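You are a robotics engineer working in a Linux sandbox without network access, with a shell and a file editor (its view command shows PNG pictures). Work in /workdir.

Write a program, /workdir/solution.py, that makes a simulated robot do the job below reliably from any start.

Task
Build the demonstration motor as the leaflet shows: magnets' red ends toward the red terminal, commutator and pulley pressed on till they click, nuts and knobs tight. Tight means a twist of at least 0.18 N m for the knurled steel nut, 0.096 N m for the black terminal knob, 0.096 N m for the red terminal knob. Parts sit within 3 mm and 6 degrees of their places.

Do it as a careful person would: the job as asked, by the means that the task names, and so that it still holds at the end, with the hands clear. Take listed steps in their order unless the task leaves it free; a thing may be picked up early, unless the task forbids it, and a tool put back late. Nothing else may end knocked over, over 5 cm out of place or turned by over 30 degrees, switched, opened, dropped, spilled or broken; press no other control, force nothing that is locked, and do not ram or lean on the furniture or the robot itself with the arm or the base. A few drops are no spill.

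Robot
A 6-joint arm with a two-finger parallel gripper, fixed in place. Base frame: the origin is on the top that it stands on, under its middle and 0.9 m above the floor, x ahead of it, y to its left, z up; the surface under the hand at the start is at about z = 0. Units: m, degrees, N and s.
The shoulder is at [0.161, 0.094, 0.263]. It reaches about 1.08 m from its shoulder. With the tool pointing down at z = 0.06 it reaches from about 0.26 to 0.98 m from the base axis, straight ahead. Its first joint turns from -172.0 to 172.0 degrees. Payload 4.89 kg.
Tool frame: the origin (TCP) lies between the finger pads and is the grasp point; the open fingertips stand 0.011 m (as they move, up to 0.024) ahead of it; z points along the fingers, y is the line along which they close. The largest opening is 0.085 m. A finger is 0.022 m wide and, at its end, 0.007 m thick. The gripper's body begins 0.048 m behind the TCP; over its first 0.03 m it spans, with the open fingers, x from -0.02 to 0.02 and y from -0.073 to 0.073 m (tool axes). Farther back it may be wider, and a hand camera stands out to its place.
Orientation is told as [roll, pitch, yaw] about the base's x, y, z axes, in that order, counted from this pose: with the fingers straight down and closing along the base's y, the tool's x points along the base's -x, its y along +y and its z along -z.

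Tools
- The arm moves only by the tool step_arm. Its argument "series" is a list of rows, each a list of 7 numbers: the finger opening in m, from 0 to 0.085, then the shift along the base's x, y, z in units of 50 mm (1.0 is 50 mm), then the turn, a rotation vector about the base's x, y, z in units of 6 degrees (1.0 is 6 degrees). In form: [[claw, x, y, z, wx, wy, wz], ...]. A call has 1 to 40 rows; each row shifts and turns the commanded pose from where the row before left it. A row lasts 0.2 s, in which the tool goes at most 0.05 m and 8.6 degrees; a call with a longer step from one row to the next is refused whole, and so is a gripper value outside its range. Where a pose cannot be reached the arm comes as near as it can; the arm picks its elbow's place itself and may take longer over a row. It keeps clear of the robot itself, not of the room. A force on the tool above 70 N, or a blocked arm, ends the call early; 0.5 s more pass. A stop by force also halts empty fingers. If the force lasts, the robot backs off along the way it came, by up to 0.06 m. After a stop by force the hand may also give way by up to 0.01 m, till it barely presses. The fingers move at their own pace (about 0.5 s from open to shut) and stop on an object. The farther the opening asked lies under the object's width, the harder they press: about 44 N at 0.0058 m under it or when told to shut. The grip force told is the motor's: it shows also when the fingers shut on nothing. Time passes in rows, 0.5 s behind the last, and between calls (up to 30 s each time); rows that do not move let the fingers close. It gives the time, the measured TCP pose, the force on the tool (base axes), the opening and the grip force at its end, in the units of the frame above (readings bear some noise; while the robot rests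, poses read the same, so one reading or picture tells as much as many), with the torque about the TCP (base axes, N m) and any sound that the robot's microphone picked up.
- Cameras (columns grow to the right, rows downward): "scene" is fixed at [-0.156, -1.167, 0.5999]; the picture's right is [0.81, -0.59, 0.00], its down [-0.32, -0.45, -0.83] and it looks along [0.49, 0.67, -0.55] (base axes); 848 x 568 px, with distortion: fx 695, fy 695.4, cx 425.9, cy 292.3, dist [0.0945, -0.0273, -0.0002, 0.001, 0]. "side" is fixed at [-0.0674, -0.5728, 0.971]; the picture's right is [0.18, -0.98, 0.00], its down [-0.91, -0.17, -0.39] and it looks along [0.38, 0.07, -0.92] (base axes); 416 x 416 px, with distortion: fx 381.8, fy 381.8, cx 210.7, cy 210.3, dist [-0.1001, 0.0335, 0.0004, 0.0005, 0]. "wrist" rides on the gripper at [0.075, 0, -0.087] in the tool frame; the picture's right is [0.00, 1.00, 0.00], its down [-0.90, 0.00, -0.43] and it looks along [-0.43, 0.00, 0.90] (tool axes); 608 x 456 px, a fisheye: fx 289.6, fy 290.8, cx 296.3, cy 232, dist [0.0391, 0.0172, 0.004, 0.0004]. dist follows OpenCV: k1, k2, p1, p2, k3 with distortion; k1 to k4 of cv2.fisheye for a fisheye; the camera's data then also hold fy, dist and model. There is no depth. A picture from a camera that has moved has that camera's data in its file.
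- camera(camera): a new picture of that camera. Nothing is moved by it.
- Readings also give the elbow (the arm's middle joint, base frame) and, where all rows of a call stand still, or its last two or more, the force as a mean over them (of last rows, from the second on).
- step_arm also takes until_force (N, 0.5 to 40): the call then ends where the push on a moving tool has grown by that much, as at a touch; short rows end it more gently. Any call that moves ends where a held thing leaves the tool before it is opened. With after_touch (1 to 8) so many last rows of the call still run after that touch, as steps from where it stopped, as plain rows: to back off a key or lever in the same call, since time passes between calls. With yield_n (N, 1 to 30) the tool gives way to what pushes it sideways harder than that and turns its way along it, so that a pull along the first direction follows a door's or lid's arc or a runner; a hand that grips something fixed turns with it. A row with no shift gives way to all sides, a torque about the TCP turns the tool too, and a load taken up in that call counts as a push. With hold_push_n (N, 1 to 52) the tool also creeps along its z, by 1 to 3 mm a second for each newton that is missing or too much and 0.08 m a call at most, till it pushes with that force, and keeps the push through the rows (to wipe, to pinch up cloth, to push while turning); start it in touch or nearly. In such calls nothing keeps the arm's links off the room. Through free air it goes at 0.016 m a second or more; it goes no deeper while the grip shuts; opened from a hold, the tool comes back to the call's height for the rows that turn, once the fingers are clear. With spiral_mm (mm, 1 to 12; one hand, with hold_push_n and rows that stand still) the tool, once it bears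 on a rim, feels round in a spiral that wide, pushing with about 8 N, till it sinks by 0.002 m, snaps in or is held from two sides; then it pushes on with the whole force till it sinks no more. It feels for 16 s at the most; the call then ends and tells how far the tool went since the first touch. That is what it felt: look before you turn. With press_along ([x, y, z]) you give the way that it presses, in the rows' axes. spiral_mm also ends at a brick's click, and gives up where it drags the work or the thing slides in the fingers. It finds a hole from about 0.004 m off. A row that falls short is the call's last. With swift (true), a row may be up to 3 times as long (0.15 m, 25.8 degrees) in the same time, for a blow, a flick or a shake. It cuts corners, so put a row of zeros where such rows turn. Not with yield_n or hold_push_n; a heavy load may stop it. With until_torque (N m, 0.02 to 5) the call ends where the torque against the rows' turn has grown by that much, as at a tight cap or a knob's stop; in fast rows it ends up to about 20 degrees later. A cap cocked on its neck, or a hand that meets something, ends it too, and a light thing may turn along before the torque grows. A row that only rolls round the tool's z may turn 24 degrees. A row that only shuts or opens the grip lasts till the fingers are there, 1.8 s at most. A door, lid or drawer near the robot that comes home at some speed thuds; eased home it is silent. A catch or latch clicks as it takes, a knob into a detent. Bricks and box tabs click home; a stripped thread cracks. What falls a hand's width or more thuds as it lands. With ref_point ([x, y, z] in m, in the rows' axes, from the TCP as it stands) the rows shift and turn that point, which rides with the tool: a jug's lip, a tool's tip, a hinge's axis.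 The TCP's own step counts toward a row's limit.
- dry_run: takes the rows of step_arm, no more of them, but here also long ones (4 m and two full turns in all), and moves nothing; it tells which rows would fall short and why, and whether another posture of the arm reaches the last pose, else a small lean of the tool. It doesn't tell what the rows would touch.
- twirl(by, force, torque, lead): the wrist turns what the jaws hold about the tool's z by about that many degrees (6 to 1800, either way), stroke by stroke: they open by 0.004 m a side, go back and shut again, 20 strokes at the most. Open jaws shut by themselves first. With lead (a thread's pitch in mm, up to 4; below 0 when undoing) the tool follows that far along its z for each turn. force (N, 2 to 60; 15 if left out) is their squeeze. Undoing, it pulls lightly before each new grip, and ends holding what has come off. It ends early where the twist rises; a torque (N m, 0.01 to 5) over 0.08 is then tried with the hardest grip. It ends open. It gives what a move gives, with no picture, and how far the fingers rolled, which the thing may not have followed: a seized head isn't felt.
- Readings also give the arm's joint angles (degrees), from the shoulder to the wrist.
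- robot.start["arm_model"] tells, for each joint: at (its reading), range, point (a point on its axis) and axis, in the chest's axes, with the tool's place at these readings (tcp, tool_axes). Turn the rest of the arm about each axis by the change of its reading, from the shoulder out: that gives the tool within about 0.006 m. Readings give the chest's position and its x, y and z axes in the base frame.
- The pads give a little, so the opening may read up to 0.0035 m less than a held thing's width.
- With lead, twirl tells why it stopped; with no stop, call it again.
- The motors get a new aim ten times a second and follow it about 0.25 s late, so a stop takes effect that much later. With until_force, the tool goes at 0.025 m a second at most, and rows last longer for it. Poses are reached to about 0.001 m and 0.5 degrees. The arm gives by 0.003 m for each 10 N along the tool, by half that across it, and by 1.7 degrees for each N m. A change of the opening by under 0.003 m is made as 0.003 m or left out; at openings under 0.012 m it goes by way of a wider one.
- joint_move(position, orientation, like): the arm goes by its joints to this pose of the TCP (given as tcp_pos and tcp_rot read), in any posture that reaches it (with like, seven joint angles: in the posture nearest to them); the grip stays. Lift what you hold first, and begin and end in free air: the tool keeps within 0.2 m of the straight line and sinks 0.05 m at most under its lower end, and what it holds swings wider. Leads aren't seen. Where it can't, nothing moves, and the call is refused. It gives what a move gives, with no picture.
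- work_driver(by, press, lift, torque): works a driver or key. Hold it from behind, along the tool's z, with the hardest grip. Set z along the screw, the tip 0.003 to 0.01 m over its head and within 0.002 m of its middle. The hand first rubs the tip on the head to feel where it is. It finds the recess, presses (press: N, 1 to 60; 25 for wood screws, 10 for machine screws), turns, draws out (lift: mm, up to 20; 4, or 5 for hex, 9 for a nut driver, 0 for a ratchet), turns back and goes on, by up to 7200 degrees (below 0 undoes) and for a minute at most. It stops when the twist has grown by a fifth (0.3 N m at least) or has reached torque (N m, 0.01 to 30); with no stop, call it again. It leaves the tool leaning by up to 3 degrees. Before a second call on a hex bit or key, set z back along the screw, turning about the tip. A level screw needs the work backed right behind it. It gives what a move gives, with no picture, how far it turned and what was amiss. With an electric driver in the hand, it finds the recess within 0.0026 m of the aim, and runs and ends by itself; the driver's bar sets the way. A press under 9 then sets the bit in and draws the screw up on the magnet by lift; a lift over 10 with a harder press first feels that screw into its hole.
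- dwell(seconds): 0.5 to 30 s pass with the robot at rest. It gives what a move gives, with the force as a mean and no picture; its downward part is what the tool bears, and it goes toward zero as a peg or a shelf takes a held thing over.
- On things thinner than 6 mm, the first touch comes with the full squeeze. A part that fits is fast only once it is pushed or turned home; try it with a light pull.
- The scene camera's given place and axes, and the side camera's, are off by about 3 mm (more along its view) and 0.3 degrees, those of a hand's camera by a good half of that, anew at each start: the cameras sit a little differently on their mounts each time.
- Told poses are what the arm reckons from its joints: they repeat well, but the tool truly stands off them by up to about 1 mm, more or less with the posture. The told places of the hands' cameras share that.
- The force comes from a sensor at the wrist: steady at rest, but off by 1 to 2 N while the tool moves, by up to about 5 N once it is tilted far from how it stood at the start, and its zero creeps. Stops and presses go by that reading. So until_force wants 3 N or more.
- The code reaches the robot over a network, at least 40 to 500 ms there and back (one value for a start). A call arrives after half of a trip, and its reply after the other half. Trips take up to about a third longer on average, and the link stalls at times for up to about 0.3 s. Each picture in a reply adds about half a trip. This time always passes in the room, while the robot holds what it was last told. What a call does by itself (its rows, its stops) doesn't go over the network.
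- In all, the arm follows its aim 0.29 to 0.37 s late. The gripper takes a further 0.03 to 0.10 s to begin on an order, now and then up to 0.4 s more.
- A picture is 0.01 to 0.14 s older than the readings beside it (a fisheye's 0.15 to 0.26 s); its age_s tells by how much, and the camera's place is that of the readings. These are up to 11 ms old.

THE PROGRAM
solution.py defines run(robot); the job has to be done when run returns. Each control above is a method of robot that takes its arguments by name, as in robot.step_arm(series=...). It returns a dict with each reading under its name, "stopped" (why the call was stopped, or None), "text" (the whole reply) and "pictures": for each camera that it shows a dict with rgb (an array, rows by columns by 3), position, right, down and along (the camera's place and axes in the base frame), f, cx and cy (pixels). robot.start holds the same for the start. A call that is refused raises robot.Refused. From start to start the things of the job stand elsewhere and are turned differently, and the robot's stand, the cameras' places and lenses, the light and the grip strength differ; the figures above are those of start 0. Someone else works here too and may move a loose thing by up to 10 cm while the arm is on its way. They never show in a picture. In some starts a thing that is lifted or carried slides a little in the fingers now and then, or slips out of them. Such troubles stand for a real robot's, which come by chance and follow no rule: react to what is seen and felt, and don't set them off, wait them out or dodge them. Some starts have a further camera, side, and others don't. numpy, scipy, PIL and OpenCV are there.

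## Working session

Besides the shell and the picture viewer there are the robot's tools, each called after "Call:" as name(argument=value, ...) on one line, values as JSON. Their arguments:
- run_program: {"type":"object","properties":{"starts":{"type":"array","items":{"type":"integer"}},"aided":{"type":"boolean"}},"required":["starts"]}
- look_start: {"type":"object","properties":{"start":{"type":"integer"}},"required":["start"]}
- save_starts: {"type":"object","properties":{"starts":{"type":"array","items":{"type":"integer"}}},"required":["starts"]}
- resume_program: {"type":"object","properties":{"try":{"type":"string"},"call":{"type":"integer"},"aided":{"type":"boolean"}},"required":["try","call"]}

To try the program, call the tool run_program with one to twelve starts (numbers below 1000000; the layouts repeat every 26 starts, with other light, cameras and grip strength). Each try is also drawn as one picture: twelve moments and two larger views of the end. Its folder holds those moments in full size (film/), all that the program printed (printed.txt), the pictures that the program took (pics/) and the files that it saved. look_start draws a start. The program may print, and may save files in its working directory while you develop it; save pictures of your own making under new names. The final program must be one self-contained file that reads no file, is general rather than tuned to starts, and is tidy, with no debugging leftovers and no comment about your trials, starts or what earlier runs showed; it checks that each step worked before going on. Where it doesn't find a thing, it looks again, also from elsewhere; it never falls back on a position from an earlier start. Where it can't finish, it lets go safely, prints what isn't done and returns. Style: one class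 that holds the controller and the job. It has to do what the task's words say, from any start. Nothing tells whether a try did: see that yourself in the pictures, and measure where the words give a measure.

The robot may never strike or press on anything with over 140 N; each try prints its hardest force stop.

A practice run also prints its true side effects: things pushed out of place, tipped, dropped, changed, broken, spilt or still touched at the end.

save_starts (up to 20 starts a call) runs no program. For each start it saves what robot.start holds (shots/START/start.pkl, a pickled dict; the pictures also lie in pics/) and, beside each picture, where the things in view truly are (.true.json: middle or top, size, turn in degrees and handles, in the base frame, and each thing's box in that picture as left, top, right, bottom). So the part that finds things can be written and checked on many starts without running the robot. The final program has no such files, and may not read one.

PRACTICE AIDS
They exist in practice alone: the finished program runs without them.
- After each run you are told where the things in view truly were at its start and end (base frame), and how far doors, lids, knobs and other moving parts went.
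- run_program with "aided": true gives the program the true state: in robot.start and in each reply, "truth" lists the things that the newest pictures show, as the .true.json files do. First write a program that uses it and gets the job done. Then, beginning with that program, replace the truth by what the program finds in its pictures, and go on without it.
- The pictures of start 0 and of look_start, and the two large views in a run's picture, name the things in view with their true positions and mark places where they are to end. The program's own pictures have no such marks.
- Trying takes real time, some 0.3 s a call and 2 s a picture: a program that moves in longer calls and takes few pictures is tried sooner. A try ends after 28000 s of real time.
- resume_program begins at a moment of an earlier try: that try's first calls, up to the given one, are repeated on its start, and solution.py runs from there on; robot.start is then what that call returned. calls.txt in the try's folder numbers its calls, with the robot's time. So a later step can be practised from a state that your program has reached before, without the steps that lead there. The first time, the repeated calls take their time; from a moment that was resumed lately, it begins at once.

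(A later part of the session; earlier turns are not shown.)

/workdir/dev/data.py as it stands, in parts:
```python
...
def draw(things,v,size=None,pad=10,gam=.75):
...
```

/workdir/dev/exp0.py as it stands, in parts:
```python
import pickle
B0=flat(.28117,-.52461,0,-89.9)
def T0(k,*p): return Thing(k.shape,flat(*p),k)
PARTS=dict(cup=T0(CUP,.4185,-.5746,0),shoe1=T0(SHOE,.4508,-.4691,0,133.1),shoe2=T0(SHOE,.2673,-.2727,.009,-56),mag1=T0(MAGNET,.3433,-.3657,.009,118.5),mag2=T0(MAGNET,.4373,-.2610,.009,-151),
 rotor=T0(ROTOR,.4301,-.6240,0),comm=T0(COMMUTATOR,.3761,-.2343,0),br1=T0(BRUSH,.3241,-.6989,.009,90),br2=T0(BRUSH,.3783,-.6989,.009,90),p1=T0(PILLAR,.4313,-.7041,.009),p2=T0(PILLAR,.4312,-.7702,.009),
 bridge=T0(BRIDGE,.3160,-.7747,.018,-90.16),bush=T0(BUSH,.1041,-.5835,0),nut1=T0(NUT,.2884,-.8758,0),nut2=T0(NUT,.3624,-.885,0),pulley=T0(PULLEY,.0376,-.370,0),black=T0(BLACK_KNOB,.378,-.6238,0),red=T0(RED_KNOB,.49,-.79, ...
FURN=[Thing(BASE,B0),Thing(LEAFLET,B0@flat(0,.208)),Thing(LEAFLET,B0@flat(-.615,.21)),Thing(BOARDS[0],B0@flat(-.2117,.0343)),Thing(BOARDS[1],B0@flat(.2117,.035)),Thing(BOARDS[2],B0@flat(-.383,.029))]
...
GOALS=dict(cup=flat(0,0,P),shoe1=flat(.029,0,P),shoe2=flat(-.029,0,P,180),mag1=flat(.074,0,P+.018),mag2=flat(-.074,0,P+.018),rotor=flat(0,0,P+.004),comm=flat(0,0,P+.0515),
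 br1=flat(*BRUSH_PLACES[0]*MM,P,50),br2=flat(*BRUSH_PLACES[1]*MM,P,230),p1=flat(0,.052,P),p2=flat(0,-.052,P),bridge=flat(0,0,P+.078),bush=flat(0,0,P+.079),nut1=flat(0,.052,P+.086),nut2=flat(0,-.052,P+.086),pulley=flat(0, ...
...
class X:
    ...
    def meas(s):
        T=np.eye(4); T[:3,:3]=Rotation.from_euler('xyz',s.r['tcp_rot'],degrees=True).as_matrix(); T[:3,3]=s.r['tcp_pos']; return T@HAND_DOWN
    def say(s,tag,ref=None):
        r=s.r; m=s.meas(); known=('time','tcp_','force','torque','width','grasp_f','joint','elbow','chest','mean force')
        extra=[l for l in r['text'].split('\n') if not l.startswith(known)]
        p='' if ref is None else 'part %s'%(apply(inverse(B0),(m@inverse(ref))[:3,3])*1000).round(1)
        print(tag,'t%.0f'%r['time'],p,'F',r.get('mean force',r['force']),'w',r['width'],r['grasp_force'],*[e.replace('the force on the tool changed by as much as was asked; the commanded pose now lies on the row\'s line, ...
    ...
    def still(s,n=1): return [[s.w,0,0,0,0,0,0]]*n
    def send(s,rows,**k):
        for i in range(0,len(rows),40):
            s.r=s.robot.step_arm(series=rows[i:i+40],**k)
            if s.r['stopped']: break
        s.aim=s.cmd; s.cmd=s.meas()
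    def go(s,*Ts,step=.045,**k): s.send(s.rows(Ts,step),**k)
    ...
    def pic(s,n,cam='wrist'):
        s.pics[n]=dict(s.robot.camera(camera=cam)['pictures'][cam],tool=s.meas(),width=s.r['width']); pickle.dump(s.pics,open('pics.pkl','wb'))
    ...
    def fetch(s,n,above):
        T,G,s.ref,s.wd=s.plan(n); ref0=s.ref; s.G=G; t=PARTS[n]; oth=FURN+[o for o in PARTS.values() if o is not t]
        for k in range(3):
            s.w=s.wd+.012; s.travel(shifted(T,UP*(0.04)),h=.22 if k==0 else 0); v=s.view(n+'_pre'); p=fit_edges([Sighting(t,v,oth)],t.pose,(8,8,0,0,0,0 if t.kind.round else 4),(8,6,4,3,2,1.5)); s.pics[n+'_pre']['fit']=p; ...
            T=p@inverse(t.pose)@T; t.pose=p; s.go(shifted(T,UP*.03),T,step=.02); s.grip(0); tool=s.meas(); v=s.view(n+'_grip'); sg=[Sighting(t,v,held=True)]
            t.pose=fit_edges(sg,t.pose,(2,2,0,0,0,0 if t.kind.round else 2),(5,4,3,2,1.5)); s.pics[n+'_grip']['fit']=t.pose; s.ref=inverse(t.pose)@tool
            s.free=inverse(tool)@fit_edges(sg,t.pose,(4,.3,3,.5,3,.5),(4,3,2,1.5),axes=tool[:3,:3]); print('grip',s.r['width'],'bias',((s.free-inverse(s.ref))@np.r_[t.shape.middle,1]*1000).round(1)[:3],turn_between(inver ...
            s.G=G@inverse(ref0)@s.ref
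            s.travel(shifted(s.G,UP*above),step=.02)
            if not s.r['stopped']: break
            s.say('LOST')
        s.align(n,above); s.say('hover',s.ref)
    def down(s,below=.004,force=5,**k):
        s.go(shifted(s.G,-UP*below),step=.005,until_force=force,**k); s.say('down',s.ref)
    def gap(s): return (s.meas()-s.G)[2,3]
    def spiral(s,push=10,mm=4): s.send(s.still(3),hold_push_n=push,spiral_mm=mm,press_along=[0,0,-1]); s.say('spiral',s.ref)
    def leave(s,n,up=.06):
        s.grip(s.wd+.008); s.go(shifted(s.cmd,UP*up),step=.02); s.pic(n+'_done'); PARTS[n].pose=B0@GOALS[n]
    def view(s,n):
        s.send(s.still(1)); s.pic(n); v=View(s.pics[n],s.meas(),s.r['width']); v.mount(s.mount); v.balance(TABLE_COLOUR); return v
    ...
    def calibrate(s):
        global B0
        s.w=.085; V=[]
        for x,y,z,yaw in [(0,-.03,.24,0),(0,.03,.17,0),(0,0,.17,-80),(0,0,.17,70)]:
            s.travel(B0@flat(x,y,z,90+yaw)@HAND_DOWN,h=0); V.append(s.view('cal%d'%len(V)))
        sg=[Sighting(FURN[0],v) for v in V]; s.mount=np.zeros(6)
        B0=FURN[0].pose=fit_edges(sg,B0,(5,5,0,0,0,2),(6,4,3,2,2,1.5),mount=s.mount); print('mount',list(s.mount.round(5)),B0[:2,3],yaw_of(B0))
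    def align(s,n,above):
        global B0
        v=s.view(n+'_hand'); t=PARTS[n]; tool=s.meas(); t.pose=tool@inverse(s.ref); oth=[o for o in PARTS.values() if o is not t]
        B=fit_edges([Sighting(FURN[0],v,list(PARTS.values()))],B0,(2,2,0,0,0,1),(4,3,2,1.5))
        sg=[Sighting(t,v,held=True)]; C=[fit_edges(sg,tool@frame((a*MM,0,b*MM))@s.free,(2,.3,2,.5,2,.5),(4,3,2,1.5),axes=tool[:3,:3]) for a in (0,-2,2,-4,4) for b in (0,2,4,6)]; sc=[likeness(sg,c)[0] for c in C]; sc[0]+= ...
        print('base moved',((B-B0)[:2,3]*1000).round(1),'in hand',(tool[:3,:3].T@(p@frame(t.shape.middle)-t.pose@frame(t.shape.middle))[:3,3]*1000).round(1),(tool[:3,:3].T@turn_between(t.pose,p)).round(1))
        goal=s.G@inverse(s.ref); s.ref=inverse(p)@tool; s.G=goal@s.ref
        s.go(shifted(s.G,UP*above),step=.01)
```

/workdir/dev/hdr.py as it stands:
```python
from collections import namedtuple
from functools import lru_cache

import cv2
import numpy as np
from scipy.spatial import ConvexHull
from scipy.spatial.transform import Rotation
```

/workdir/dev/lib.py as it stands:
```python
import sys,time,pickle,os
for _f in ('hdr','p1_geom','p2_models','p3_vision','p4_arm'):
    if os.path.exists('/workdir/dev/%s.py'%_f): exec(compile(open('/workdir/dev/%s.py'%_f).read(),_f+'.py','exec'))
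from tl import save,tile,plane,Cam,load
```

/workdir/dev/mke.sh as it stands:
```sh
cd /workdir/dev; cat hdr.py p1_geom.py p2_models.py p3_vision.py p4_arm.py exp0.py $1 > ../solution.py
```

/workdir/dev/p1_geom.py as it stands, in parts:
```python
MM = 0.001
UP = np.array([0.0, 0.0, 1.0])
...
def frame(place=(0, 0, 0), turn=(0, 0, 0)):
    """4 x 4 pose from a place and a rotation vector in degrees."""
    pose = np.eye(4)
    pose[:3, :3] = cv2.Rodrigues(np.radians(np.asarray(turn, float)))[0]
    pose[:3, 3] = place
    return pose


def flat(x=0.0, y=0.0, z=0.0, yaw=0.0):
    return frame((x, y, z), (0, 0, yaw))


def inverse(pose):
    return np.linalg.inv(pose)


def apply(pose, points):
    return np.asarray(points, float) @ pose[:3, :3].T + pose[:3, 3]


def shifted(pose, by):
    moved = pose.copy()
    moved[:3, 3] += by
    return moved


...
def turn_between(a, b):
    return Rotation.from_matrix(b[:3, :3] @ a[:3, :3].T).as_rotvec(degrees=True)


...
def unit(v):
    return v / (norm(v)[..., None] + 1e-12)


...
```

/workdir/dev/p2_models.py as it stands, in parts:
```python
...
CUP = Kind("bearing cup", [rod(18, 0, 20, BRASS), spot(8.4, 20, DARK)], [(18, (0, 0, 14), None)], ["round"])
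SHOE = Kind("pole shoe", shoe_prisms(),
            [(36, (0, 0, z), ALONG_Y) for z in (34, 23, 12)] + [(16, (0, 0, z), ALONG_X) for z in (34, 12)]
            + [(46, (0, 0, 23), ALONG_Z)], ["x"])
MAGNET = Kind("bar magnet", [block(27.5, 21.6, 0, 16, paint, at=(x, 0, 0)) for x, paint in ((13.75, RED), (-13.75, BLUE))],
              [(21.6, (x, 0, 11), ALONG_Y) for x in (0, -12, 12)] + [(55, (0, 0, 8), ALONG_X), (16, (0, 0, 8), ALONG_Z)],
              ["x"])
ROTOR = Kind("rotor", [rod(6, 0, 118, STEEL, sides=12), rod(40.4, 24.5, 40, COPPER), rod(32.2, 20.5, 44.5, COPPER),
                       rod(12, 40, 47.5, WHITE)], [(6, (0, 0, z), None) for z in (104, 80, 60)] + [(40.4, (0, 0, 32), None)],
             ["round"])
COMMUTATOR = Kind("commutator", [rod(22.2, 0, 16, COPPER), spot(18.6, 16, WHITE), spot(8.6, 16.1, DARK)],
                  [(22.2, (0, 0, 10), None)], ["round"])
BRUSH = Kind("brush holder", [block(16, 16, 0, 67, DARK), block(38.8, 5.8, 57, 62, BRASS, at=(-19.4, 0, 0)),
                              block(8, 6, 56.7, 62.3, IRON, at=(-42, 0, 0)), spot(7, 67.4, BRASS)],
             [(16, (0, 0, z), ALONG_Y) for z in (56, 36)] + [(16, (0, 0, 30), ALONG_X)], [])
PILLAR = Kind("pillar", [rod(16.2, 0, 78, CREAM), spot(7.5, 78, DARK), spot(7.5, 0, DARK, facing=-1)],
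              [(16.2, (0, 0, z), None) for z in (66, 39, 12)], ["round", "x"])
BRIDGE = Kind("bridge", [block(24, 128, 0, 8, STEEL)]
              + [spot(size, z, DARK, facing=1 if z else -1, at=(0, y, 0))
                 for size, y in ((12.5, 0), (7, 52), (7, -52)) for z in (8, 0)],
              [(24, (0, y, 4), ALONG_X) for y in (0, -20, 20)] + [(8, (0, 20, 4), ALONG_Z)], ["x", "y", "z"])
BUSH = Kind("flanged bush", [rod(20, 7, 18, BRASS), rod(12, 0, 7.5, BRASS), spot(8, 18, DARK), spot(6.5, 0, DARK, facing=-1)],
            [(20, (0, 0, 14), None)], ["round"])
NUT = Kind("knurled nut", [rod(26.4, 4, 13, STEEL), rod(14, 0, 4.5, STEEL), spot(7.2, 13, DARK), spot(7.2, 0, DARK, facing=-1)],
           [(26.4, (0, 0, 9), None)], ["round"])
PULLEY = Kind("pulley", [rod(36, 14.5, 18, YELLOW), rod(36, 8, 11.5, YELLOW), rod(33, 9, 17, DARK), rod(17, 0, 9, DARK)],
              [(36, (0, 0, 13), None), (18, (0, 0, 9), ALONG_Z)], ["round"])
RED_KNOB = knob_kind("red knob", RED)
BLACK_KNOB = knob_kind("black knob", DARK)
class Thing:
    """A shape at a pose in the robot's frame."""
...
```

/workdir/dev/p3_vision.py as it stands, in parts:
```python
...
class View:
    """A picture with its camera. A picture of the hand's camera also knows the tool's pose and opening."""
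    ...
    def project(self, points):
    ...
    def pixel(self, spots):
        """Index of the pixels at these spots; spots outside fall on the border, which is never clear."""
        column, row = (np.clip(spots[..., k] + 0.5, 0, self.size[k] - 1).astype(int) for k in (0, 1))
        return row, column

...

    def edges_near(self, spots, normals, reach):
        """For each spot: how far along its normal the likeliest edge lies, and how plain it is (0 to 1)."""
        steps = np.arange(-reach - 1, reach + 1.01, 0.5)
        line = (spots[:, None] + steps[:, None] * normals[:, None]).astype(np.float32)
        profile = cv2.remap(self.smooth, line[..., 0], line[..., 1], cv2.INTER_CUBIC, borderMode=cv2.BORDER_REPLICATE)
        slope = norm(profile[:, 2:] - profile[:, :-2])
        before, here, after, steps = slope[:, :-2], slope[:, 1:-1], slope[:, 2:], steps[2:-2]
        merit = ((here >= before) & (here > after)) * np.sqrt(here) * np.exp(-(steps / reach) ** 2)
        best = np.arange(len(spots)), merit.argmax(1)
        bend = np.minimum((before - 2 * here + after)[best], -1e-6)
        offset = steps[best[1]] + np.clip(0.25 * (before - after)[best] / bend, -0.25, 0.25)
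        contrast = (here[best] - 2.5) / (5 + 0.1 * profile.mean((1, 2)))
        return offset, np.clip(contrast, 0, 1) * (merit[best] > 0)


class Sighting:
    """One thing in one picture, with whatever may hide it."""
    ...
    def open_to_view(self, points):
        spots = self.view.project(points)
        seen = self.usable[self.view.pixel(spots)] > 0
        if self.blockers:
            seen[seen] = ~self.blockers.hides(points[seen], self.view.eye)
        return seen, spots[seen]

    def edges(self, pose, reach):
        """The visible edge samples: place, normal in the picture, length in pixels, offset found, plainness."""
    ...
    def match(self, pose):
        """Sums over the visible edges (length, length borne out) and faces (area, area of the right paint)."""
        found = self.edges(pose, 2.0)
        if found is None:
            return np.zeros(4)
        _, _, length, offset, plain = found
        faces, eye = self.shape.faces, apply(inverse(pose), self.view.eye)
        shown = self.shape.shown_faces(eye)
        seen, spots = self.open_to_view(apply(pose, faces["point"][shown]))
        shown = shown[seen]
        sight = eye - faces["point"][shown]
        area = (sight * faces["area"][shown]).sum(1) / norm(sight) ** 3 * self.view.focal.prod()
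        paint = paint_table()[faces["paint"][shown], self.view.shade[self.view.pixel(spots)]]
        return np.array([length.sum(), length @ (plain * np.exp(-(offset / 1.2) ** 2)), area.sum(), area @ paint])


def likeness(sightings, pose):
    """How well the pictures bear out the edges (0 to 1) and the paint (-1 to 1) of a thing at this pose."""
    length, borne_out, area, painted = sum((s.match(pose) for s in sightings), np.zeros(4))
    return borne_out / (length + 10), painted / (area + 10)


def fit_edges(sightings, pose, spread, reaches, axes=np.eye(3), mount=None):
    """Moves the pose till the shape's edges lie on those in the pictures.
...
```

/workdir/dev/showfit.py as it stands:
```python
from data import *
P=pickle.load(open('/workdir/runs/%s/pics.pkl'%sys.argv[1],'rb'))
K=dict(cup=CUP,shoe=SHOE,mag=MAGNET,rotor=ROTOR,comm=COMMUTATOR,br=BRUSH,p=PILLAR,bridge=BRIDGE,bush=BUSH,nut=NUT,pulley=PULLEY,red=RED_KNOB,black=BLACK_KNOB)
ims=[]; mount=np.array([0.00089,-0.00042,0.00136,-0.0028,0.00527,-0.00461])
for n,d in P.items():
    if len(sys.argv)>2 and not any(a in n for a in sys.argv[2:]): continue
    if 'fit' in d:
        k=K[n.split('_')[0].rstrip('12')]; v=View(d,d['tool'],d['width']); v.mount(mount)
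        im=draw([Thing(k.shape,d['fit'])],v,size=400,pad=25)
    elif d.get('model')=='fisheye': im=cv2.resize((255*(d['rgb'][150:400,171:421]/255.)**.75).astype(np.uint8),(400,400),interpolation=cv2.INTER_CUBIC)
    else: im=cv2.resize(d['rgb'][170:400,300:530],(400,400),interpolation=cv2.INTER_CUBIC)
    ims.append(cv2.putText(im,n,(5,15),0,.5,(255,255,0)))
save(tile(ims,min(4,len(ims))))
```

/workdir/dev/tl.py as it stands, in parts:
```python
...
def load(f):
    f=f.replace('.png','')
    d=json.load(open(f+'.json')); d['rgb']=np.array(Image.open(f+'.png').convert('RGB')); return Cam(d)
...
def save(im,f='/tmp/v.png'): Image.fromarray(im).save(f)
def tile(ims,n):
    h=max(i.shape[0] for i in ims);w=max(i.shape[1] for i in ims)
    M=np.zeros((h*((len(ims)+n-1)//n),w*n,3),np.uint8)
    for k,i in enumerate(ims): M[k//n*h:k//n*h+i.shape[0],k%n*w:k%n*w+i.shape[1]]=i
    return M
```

View /tmp/v.png

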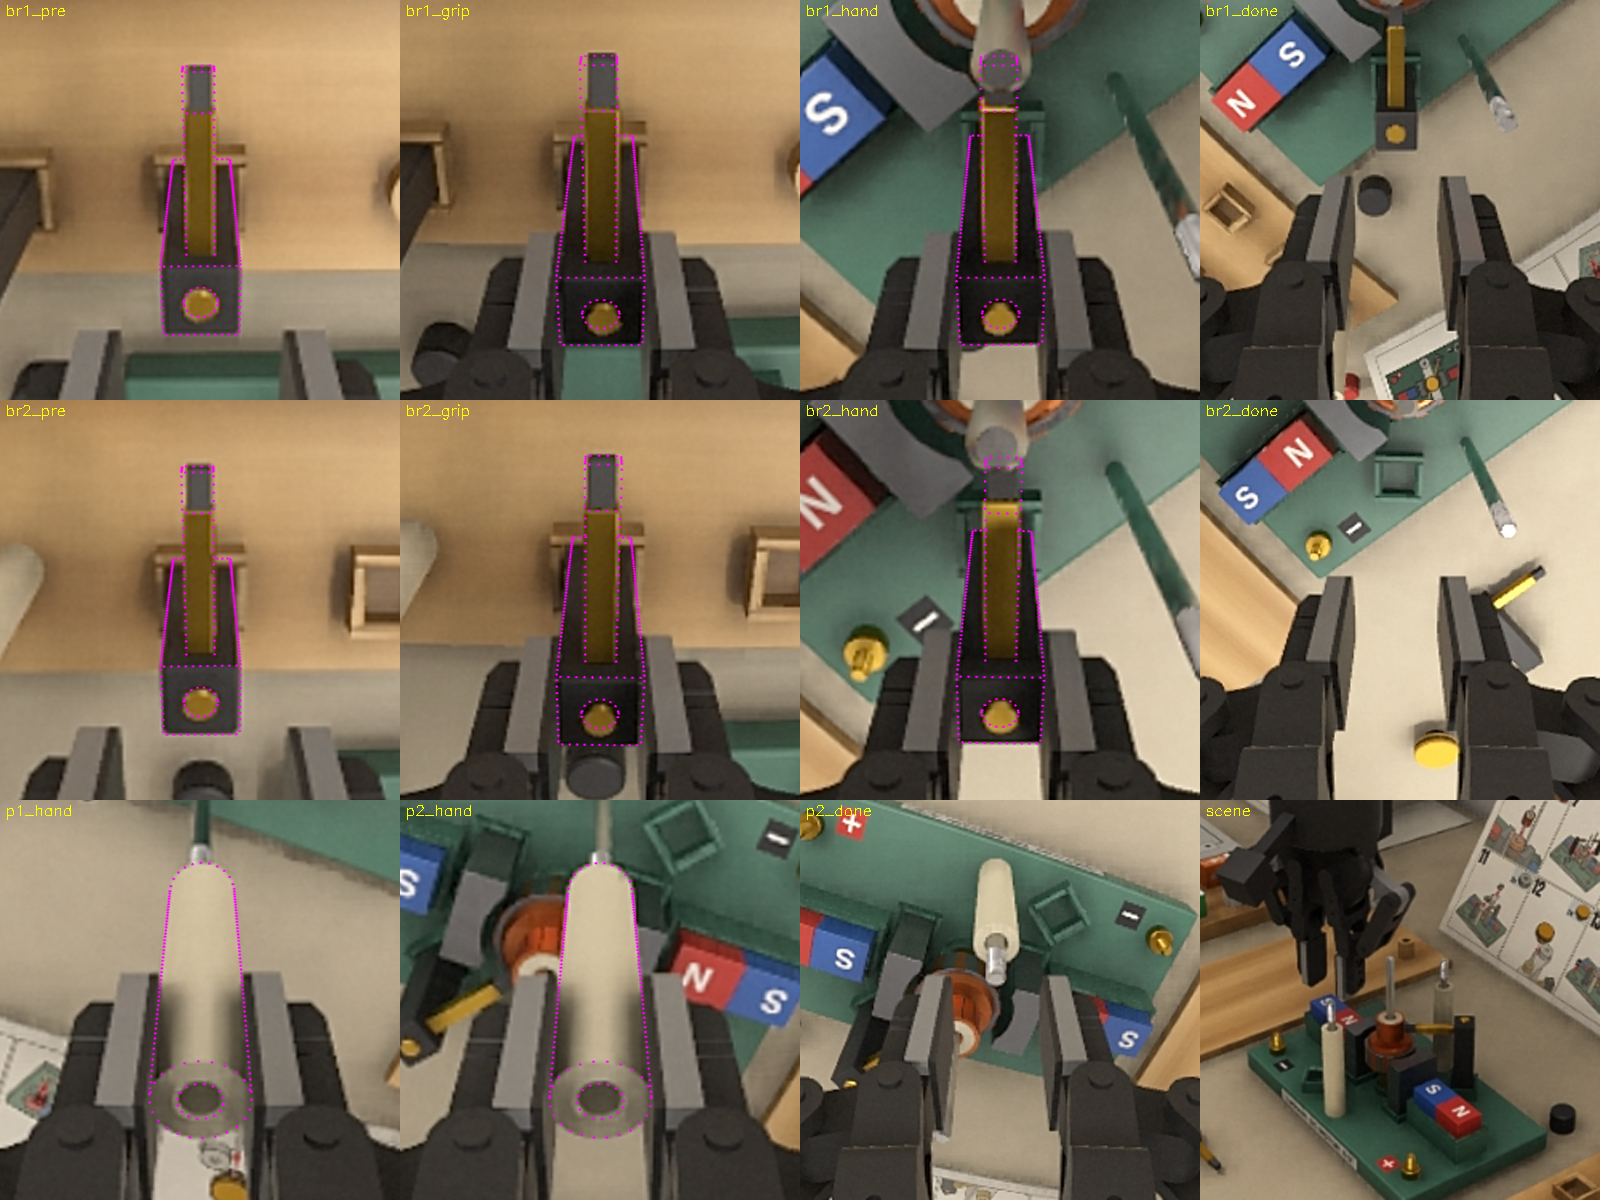

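```bash
cd /workdir/dev; python - <<'EOF'
s=open('p3_vision.py').read()
s=s.replace('''    def edges_near(self, spots, normals, reach):''','''    @cached_property
    def slopes(self):
        """Each pixel's structure tensor, on a scale where 1 is a plain edge."""
        dx, dy = (cv2.Sobel(self.smooth, -1, *order, scale=1 / 8) for order in ((1, 0), (0, 1)))
        plain = 7 + 0.1 * self.smooth.mean(-1, keepdims=True)
        return np.stack([(a * b).sum(-1) for a, b in ((dx, dx), (dx, dy), (dy, dy))], -1) / plain ** 2

    def edges_at(self, spots, normals):
        """How plain an edge with this normal lies at each spot (0 to 1)."""
        xx, xy, yy = np.moveaxis(self.slopes[self.pixel(spots)], -1, 0)
        x, y = np.moveaxis(normals, -1, 0)
        across = np.clip(xx * x * x + 2 * xy * x * y + yy * y * y, 0, xx + yy)
        return np.clip(np.sqrt(across) - np.sqrt(xx + yy - across), 0, 1)

    def edges_near(self, spots, normals, reach):''')
s=s.replace('''def likeness(sightings, pose):''','''    def scan(self, pose, poses):
        """The same sums as match gives, but rough, for many poses that lie near this one."""
        sums = np.zeros((len(poses), 4))
        moves = poses @ inverse(pose)
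        found = self.edges(pose, 1.0)
        if found is not None:
            points, normals, length = (v[::1 + len(v) // 150] for v in found[:3])
            spots = self.view.project(points @ moves[:, :3, :3].transpose(0, 2, 1) + moves[:, None, :3, 3])
            sums[:, 0] = found[2].sum()
            sums[:, 1] = self.view.edges_at(spots, normals) @ length * found[2].sum() / length.sum()
        return sums


class Outline:
    """A shape's edges just as one picture shows them, to follow the thing closely in later pictures."""

    def __init__(self, sighting, pose):
        shape, eye = sighting.shape, apply(inverse(pose), sighting.view.eye)
        self.middle, self.radius = shape.middle, shape.radius
        drawn = shape.drawn_edges(eye)
        drawn = drawn[sighting.open_to_view(apply(pose, shape.edges["point"][drawn]))[0]]
        points, normals, _, offset, plain = sighting.edges(pose, 2.0)
        aside = unit(np.cross(shape.edges["point"][drawn] - eye, shape.edges["run"][drawn]))
        pixels = ((sighting.view.project(points + MM * aside @ pose[:3, :3].T) - sighting.view.project(points)) * normals).sum(1)
        keep = (plain > 0.3) & (np.abs(pixels) > 0.2)
        self.edges = dict(point=shape.edges["point"][drawn][keep] + MM * aside[keep] * (offset / pixels)[keep, None],
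                          run=shape.edges["run"][drawn][keep])

    def drawn_edges(self, eye):
        return np.arange(len(self.edges["point"]))


def likeness(sightings, pose):''').replace('''area @ paint])


    def scan''','''area @ paint])

    def scan''')
open('p3_vision.py','w').write(s)
s=open('hdr.py').read().replace('import lru_cache','import cached_property, lru_cache'); open('hdr.py','w').write(s)
EOF
cat > slide.py <<'EOF'
from data import *
K=dict(cup=CUP,shoe=SHOE,mag=MAGNET,rotor=ROTOR,comm=COMMUTATOR,br=BRUSH,p=PILLAR,bridge=BRIDGE,bush=BUSH,nut=NUT,pulley=PULLEY,red=RED_KNOB,black=BLACK_KNOB)
mount=np.array([0.00089,-0.00042,0.00136,-0.0028,0.00527,-0.00461])
def slide(k,v0,p0,v1):
    o=Outline(Sighting(Thing(k.shape,p0),v0,held=True),p0); p=v1.tool@inverse(v0.tool)@p0; sg=Sighting(Thing(o,p),v1,held=True); T=v1.tool
    g=np.array([(a,b,c) for a in np.arange(-8,8.1,.5) for b in np.arange(-3,12.1,.5) for c in (-8,-4,0,4,8)])
    poses=np.array([T@frame((a*MM,0,b*MM),(0,c,0))@inverse(T)@p for a,b,c in g]); s=sg.scan(p,poses); s=s[:,1]/s[:,0]
    C=[p]+list(poses[np.argsort(-s)[:6]]); out=[]
    for c in C:
        q=fit_edges([sg],c,(2,.3,2,.5,2,.5),(2.5,2,1.5,1),axes=T[:3,:3]); _,_,l,off,pl=sg.edges(q,2)
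        out.append((l@(pl*np.exp(-(off/.6)**2))/l.sum(),T[:3,:3].T@(apply(q,o.middle)-apply(p,o.middle))*1000,T[:3,:3].T@turn_between(p,q)))
    return out[0],max(out,key=lambda o:o[0])
for run in sys.argv[1:]:
    P=pickle.load(open('/workdir/runs/%s/pics.pkl'%run,'rb'))
    for n in P:
        if n.endswith('_grip') and n[:-4]+'hand' in P:
            V=[View(P[m],P[m]['tool'],P[m]['width']) for m in (n,n[:-4]+'hand')]
            for v in V: v.mount(mount)
            t0=time.time(); print(n,*slide(K[n.split('_')[0].rstrip('12')],V[0],P[n]['fit'],V[1]),'%.1f'%(time.time()-t0))
EOF
python slide.py 016_start0 017_start0 | sed 's/np.float64//g;s/array//g'
```

```text
comm_grip ((0.8918499427622734), ([ 0.46, -0.02,  0.41]), ([-0.03, -0.05, -0.01])) ((0.89484675788741), ([ 0.39, -0.02,  0.52]), ([-0.02, -0.07, -0.01])) 0.3
br1_grip ((0.4625657096565168), ([ 1.08, -0.42, -0.17]), ([-0.11,  0.37,  0.71])) ((0.5280733967713196), ([ 6.43, -0.18, -5.54]), ([-0.6 ,  4.55,  0.11])) 0.2
br2_grip ((0.5278729456233483), ([-0.86, -0.45,  0.95]), ([-0.36,  0.26, -0.1 ])) ((0.5287666851809416), ([-0.67, -0.46,  0.74]), ([-0.35,  0.37, -0.1 ])) 0.2
p1_grip ((0.7846004727342027), ([-0.07,  0.  , -0.33]), ([ 0.06,  0.07, -0.  ])) ((0.7866919514304406), ([-0.16, -0.  , -0.19]), ([0.06, 0.11, 0.  ])) 0.2
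p2_grip ((0.8313497156701902), ([-0.22,  0.04, -0.18]), ([-0.05,  0.17, -0.  ])) ((0.8313497156701902), ([-0.22,  0.04, -0.18]), ([-0.05,  0.17, -0.  ])) 0.3
```

```bash
cd /workdir/dev; cat > t.py <<'EOF'
from data import *
mount=np.array([0.00089,-0.00042,0.00136,-0.0028,0.00527,-0.00461])
P=pickle.load(open('/workdir/runs/017_start0/pics.pkl','rb')); ims=[]
for n in ('br1','br2'):
    V=[View(P[m],P[m]['tool'],P[m]['width']) for m in (n+'_grip',n+'_hand')]
    for v in V: v.mount(mount)
    p0=P[n+'_grip']['fit']; o=Outline(Sighting(Thing(BRUSH.shape,p0),V[0],held=True),p0)
    for v in V: ims.append(draw([Thing(o,v.tool@inverse(V[0].tool)@p0)],v,size=900,pad=8,gam=.5)[:,250:650])
save(tile(ims,4))
EOF
python t.py
```

```text
(no output)
```

View /tmp/v.png

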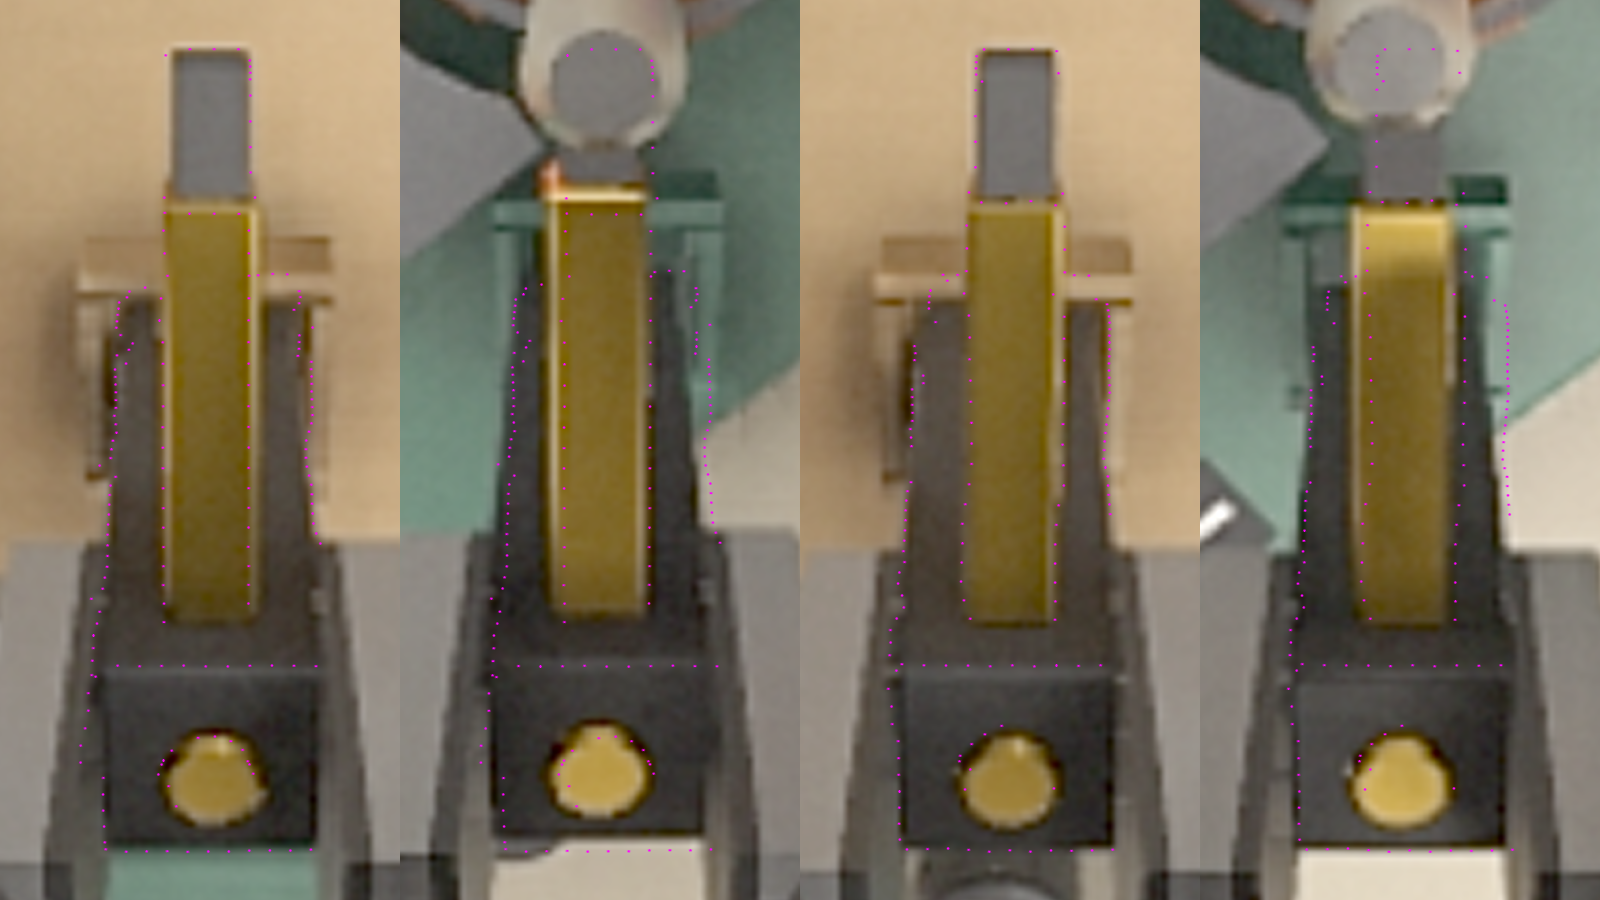

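```bash
cd /workdir/dev; python - <<'EOF'
s=open('exp0.py').read()
a=s.index("            s.free=inverse(tool)@fit_edges"); b=s.index("\n",a)
s=s[:a]+"            s.outline=Outline(Sighting(t,v,oth,held=True),t.pose); print('grip',s.r['width'])"+s[b:]
a=s.index("        sg=[Sighting(t,v,held=True)]; C="); b=s.index("\n",a)
s=s[:a]+'''        o=s.outline; p=t.pose; T=tool; sg=Sighting(Thing(o,p),v,oth+FURN,held=True)
        g=np.array([(a,b,c) for a in np.arange(-6,6.1,.5) for b in np.arange(0,10.1,.5) for c in (-8,-4,0,4,8)])
        poses=np.array([T@frame((a*MM,0,b*MM),(0,c,0))@inverse(T)@p for a,b,c in g]); sc=sg.scan(p,poses)[:,1]; out=[]
        for c in [p]+list(poses[np.argsort(-sc)[:6]]):
            q=fit_edges([sg],c,(2,.5,2,.5,2,.5),(2.5,2,1.5,1),axes=T[:3,:3]); _,_,l,off,pl=sg.edges(q,2); out.append((l@(pl*np.exp(-(off/.6)**2))/l.sum()+.08*(c is p),q))
        print('sc %.2f %.2f'%(out[0][0],max(o[0] for o in out)),end=' '); p=max(out,key=lambda o:o[0])[1]; s.pics[n+'_hand']['fit']=p'''+s[b:]
open('exp0.py','w').write(s)
EOF
cat > e6.py <<'EOF'
def run(robot):
    x=X(robot,['cup','shoe1','shoe2','mag1','mag2','rotor','comm','br1','p1','p2']); PARTS['br2'].pose=frame((.104,-.491,.008),(90,0,0))
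    x.calibrate()
    x.fetch('bridge',.055); x.down(.008)
    if x.gap()>.003: x.spiral(); x.down(.008)
    x.leave('bridge')
    x.fetch('bush',.052); x.down(.008)
    if x.gap()>.003: x.spiral(); x.down(.008)
    x.leave('bush')
    x.fetch('nut1',.024); x.down(.004)
    x.pic('nut_on'); x.pic('scene','scene')
EOF
sh mke.sh e6.py; tail -2 ../runs/017_start0/calls.txt
```

```text
197 429.5 s camera
198 430.0 s camera
```

Call:
resume_program(try="017_start0", call=198)

```text
start 0: the program ran to its end; ended at 521 s after 56 calls; force stops 0; side effects: motor nut0 is still touched; picture: runs/018_start0/film.png
truly, at the start (base frame, m): bearing cup middle [0.419, -0.575, 0.01], turned 103.0 degrees; wound rotor middle [0.431, -0.624, 0.059], turned 177.0 degrees; pole shoe middle [0.451, -0.469, 0.023], turned 133.0 degrees; bar magnet middle [0.438, -0.261, 0.017], turned -151.0 degrees; brush holder middle [0.379, -0.718, 0.043], turned 90.0 degrees; bridge pillar middle [0.432, -0.704, 0.048], turned -90.0 degrees; pole shoe middle [0.268, -0.273, 0.032], turned -56.0 degrees; bar magnet middle [0.344, -0.366, 0.017], turned 119.0 degrees; brush holder middle [0.325, -0.718, 0.043], turned 90.0 degrees; bridge pillar middle [0.432, -0.77, 0.048], turned -90.0 degrees; bearing bridge middle [0.317, -0.775, 0.022], turned -90.0 degrees; flanged bush middle [0.105, -0.584, 0.009], turned -44.0 degrees; copper commutator middle [0.377, -0.234, 0.008], turned -118.0 degrees; knurled steel nut middle [0.289, -0.876, 0.007], turned -49.0 degrees; black terminal knob middle [0.379, -0.624, 0.009], turned -27.0 degrees; knurled steel nut middle [0.363, -0.885, 0.007], turned -80.0 degrees
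truly, at the end (base frame, m): bearing cup middle [0.283, -0.525, 0.03], turned 89.0 degrees; wound rotor middle [0.282, -0.525, 0.083], turned 163.0 degrees; pole shoe middle [0.283, -0.555, 0.043], turned -90.0 degrees; bar magnet middle [0.283, -0.45, 0.046], turned -90.0 degrees; brush holder middle [0.104, -0.491, 0.008], turned 93.0 degrees; bridge pillar middle [0.335, -0.525, 0.059], turned -88.0 degrees; pole shoe middle [0.282, -0.495, 0.043], turned 90.0 degrees; bar magnet middle [0.282, -0.6, 0.046], turned -90.0 degrees; brush holder middle [0.312, -0.551, 0.054], turned -38.0 degrees; bridge pillar middle [0.432, -0.77, 0.048], turned -90.0 degrees; bearing bridge middle [0.283, -0.525, 0.097], turned -90.0 degrees; flanged bush middle [0.282, -0.525, 0.102], turned -21.0 degrees; copper commutator middle [0.282, -0.525, 0.08], turned -153.0 degrees; knurled steel nut middle [0.335, -0.525, 0.118], turned -38.0 degrees; black terminal knob middle [0.379, -0.624, 0.009], turned -27.0 degrees; knurled steel nut middle [0.363, -0.885, 0.007], turned -80.0 degrees
mount [np.float64(0.00098), np.float64(-0.00045), np.float64(0.0013), np.float64(-0.0026), np.float64(0.00399), np.float64(0.00025)] [ 0.28151667 -0.52470714] -90.2168693830981
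== bridge [3.0, 3.0, 0.011, 0.0]
pre [0.2 0.1]
grip 0.024
sc 0.96 0.96 base moved [-0.2  0.1] in hand [0.  0.2 0.1] [ 0. -0.  0.]
hover t465 part [  1.    0.1 153.3] F [-0.3, 0.0, -1.0] w 0.024 44.0
down t469 part [-0.   0.5 96.5] F [-0.1, -0.1, -0.6] w 0.0235 43.8 stopped in row 13: touch
== bush [3.0, 2.0, 0.005, 0.0]
pre [0. 0.]
grip 0.0196
sc 0.90 0.90 base moved [-0.   0.2] in hand [ 0.   0.2 -0.1] [-0.  -0.1 -0. ]
hover t491 part [  0.4  -0.3 150.9] F [0.1, -0.6, -1.1] w 0.0196 43.7
down t494 part [  0.2   0.2 100.4] F [0.7, -0.6, -0.8] w 0.0196 44.0 stopped in row 12: touch
== nut1 [3.0, 3.0, 0.007, 0.0]
pre [ 0.2 -0.1]
grip 0.0253
sc 0.91 0.91 base moved [0.2 0. ] in hand [-0.1 -0.   0. ] [-0.   0.2 -0. ]
hover t518 part [  0.4  52.3 129.9] F [0.1, -0.2, -1.6] w 0.0253 44.3
down t520 part [ -0.1  52.8 110.3] F [0.2, 0.4, 0.0] w 0.0249 43.7 stopped in row 6: touch
```

```bash
cd /workdir/dev; python showfit.py 018_start0 cal0 _grip _hand done nut_on scene; grep -n "" ../runs/018_start0/calls.txt | sed -n '170,200p' | tr '\n' ';'; echo; sed -n '170,198p' ../runs/017_start0/calls.txt | tr '\n' ';'
```

```text
170:170 364.1 s step_arm;171:171 364.4 s camera;172:172 368.3 s step_arm;173:173 369.5 s step_arm;174:174 369.8 s camera;175:175 371.5 s step_arm;176:176 373.4 s step_arm;177:177 374.7 s step_arm;178:178 376.0 s step_arm;179:179 377.7 s step_arm;180:180 378.1 s camera;181:181 382.4 s step_arm;182:182 383.5 s step_arm;183:183 383.8 s camera;184:184 385.5 s step_arm;185:185 386.8 s step_arm;186:186 388.1 s step_arm;187:187 388.4 s camera;188:188 392.9 s step_arm;189:189 394.0 s step_arm;190:190 394.4 s camera;191:191 396.1 s step_arm;192:192 398.1 s step_arm;193:193 402.9 s step_arm;194:194 422.5 s step_arm;195:195 424.2 s step_arm;196:196 425.9 s step_arm;197:197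 426.2 s camera;198:198 426.7 s camera;199:199 429.2 s step_arm;200:200 430.3 s step_arm;
170 364.1 s step_arm;171 364.4 s camera;172 368.3 s step_arm;173 369.5 s step_arm;174 369.8 s camera;175 371.5 s step_arm;176 373.4 s step_arm;177 378.1 s step_arm;178 379.4 s step_arm;179 381.1 s step_arm;180 381.5 s camera;181 385.8 s step_arm;182 386.9 s step_arm;183 387.2 s camera;184 388.9 s step_arm;185 390.2 s step_arm;186 391.5 s step_arm;187 391.8 s camera;188 396.3 s step_arm;189 397.4 s step_arm;190 397.8 s camera;191 399.4 s step_arm;192 401.4 s step_arm;193 405.4 s step_arm;194 425.8 s step_arm;195 427.6 s step_arm;196 429.2 s step_arm;197 429.5 s camera;198 430.0 s camera;
```

View /tmp/v.png

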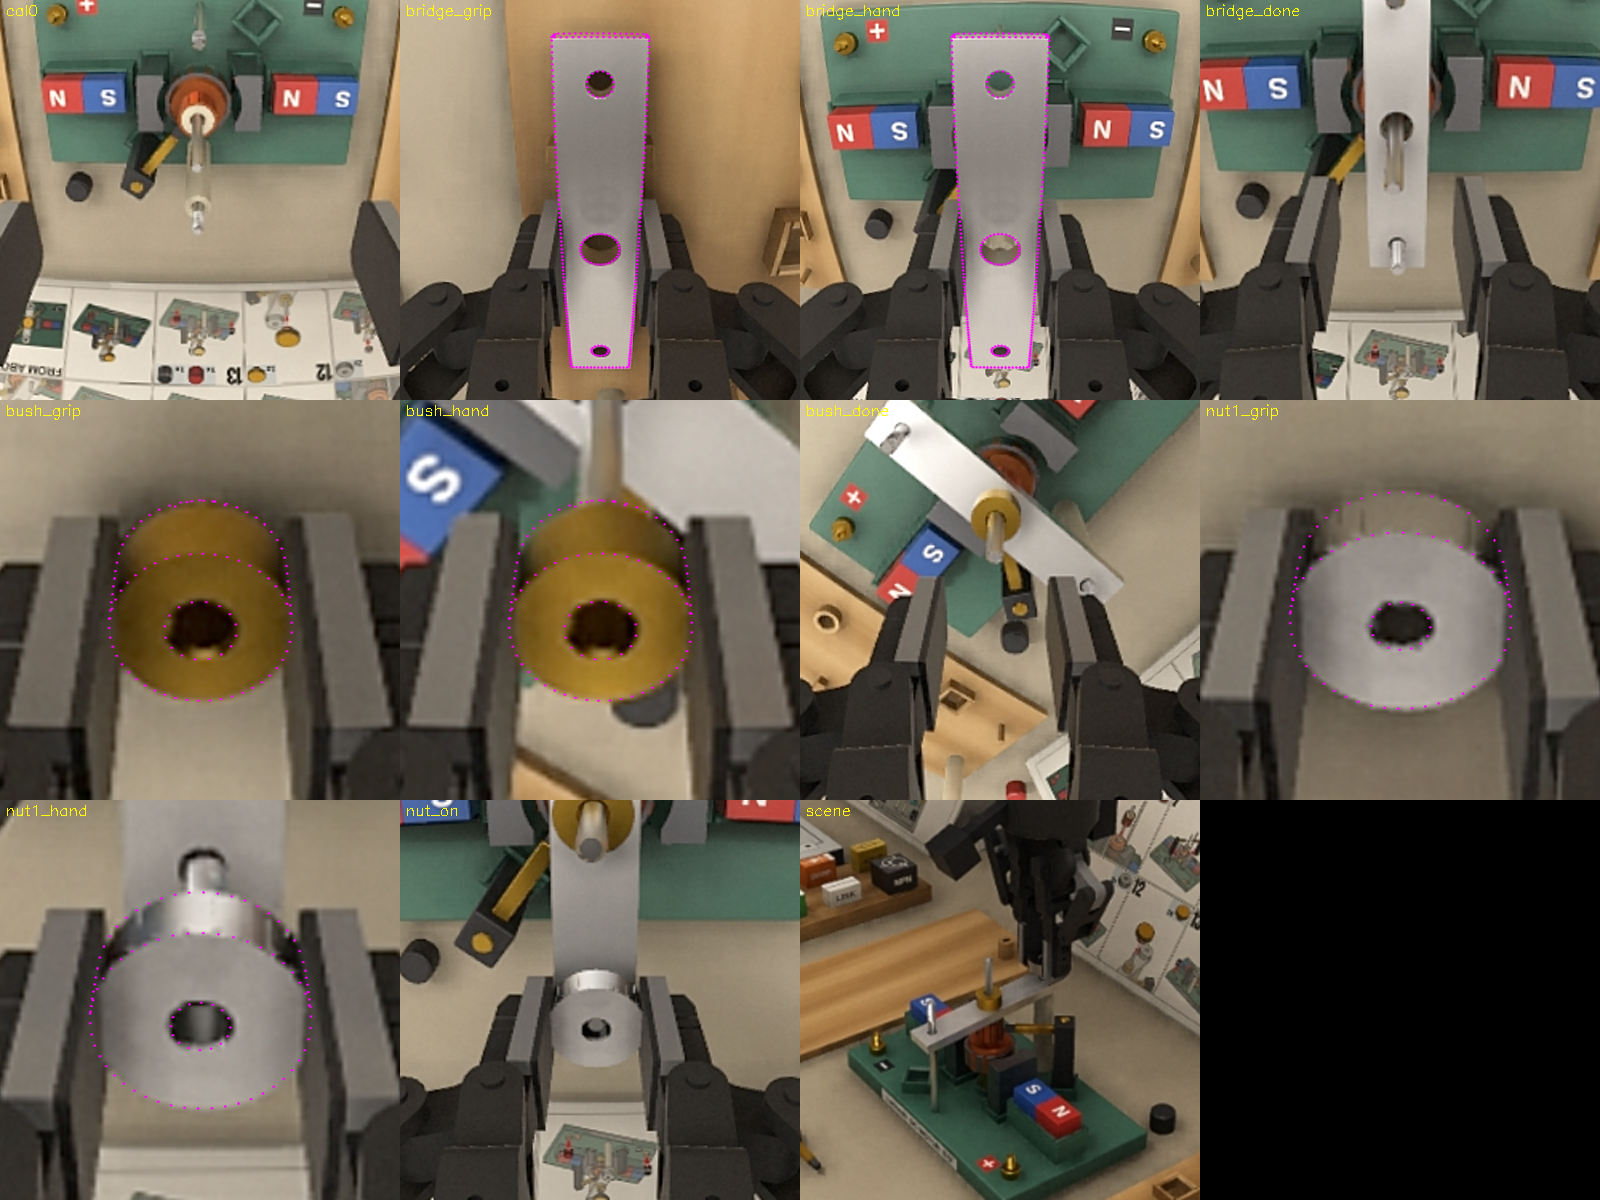

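```bash
cd /workdir/dev; sed -i 's/mount=np.array(\[0.00089,-0.00042,0.00136,-0.0028,0.00527,-0.00461\])/mount=np.array([0.00095,-0.00043,0.00133,-0.0027,0.0045,-0.001])/' exp0.py showfit.py; sed -i 's/B0=flat(.28117,-.52461,0,-89.9)/B0=flat(.2814,-.5247,0,-90.1)/' exp0.py
cat > e7.py <<'EOF'
def run(robot):
    x=X(robot,['cup','shoe1','shoe2','mag1','mag2','rotor'])
    GOALS['comm']=flat(0,0,.072); x.fetch('comm',.078); x.down(.004)
    if x.gap()>.003: x.spiral(8,3); x.down(.004)
    x.send(x.still(10),hold_push_n=28,press_along=[0,0,-1]); x.say('press',x.ref); print([k for k in x.r])
    x.go(shifted(x.cmd,UP*.001)); x.leave('comm',.09)
    for n,above in (('br1',.02),('br2',.02),('p1',.11),('p2',.11),('bridge',.055),('bush',.052)):
        x.fetch(n,above); x.down(.008)
        for k in range(2):
            if x.gap()>.003: x.spiral()
        x.leave(n)
    x.fetch('nut1',.024); x.down(.004)
    for k in range(3):
        x.r=robot.twirl(by=720,lead=1.0,force=15,torque=0.22); x.cmd=x.meas(); x.say('twirl',x.ref); print(x.r['tcp_rot'],x.r['joint angles'][-1],x.r['torque']); x.pic('tw%d'%k)
    x.pic('scene','scene')
EOF
sh mke.sh e7.py
```

```text
(no output)
```

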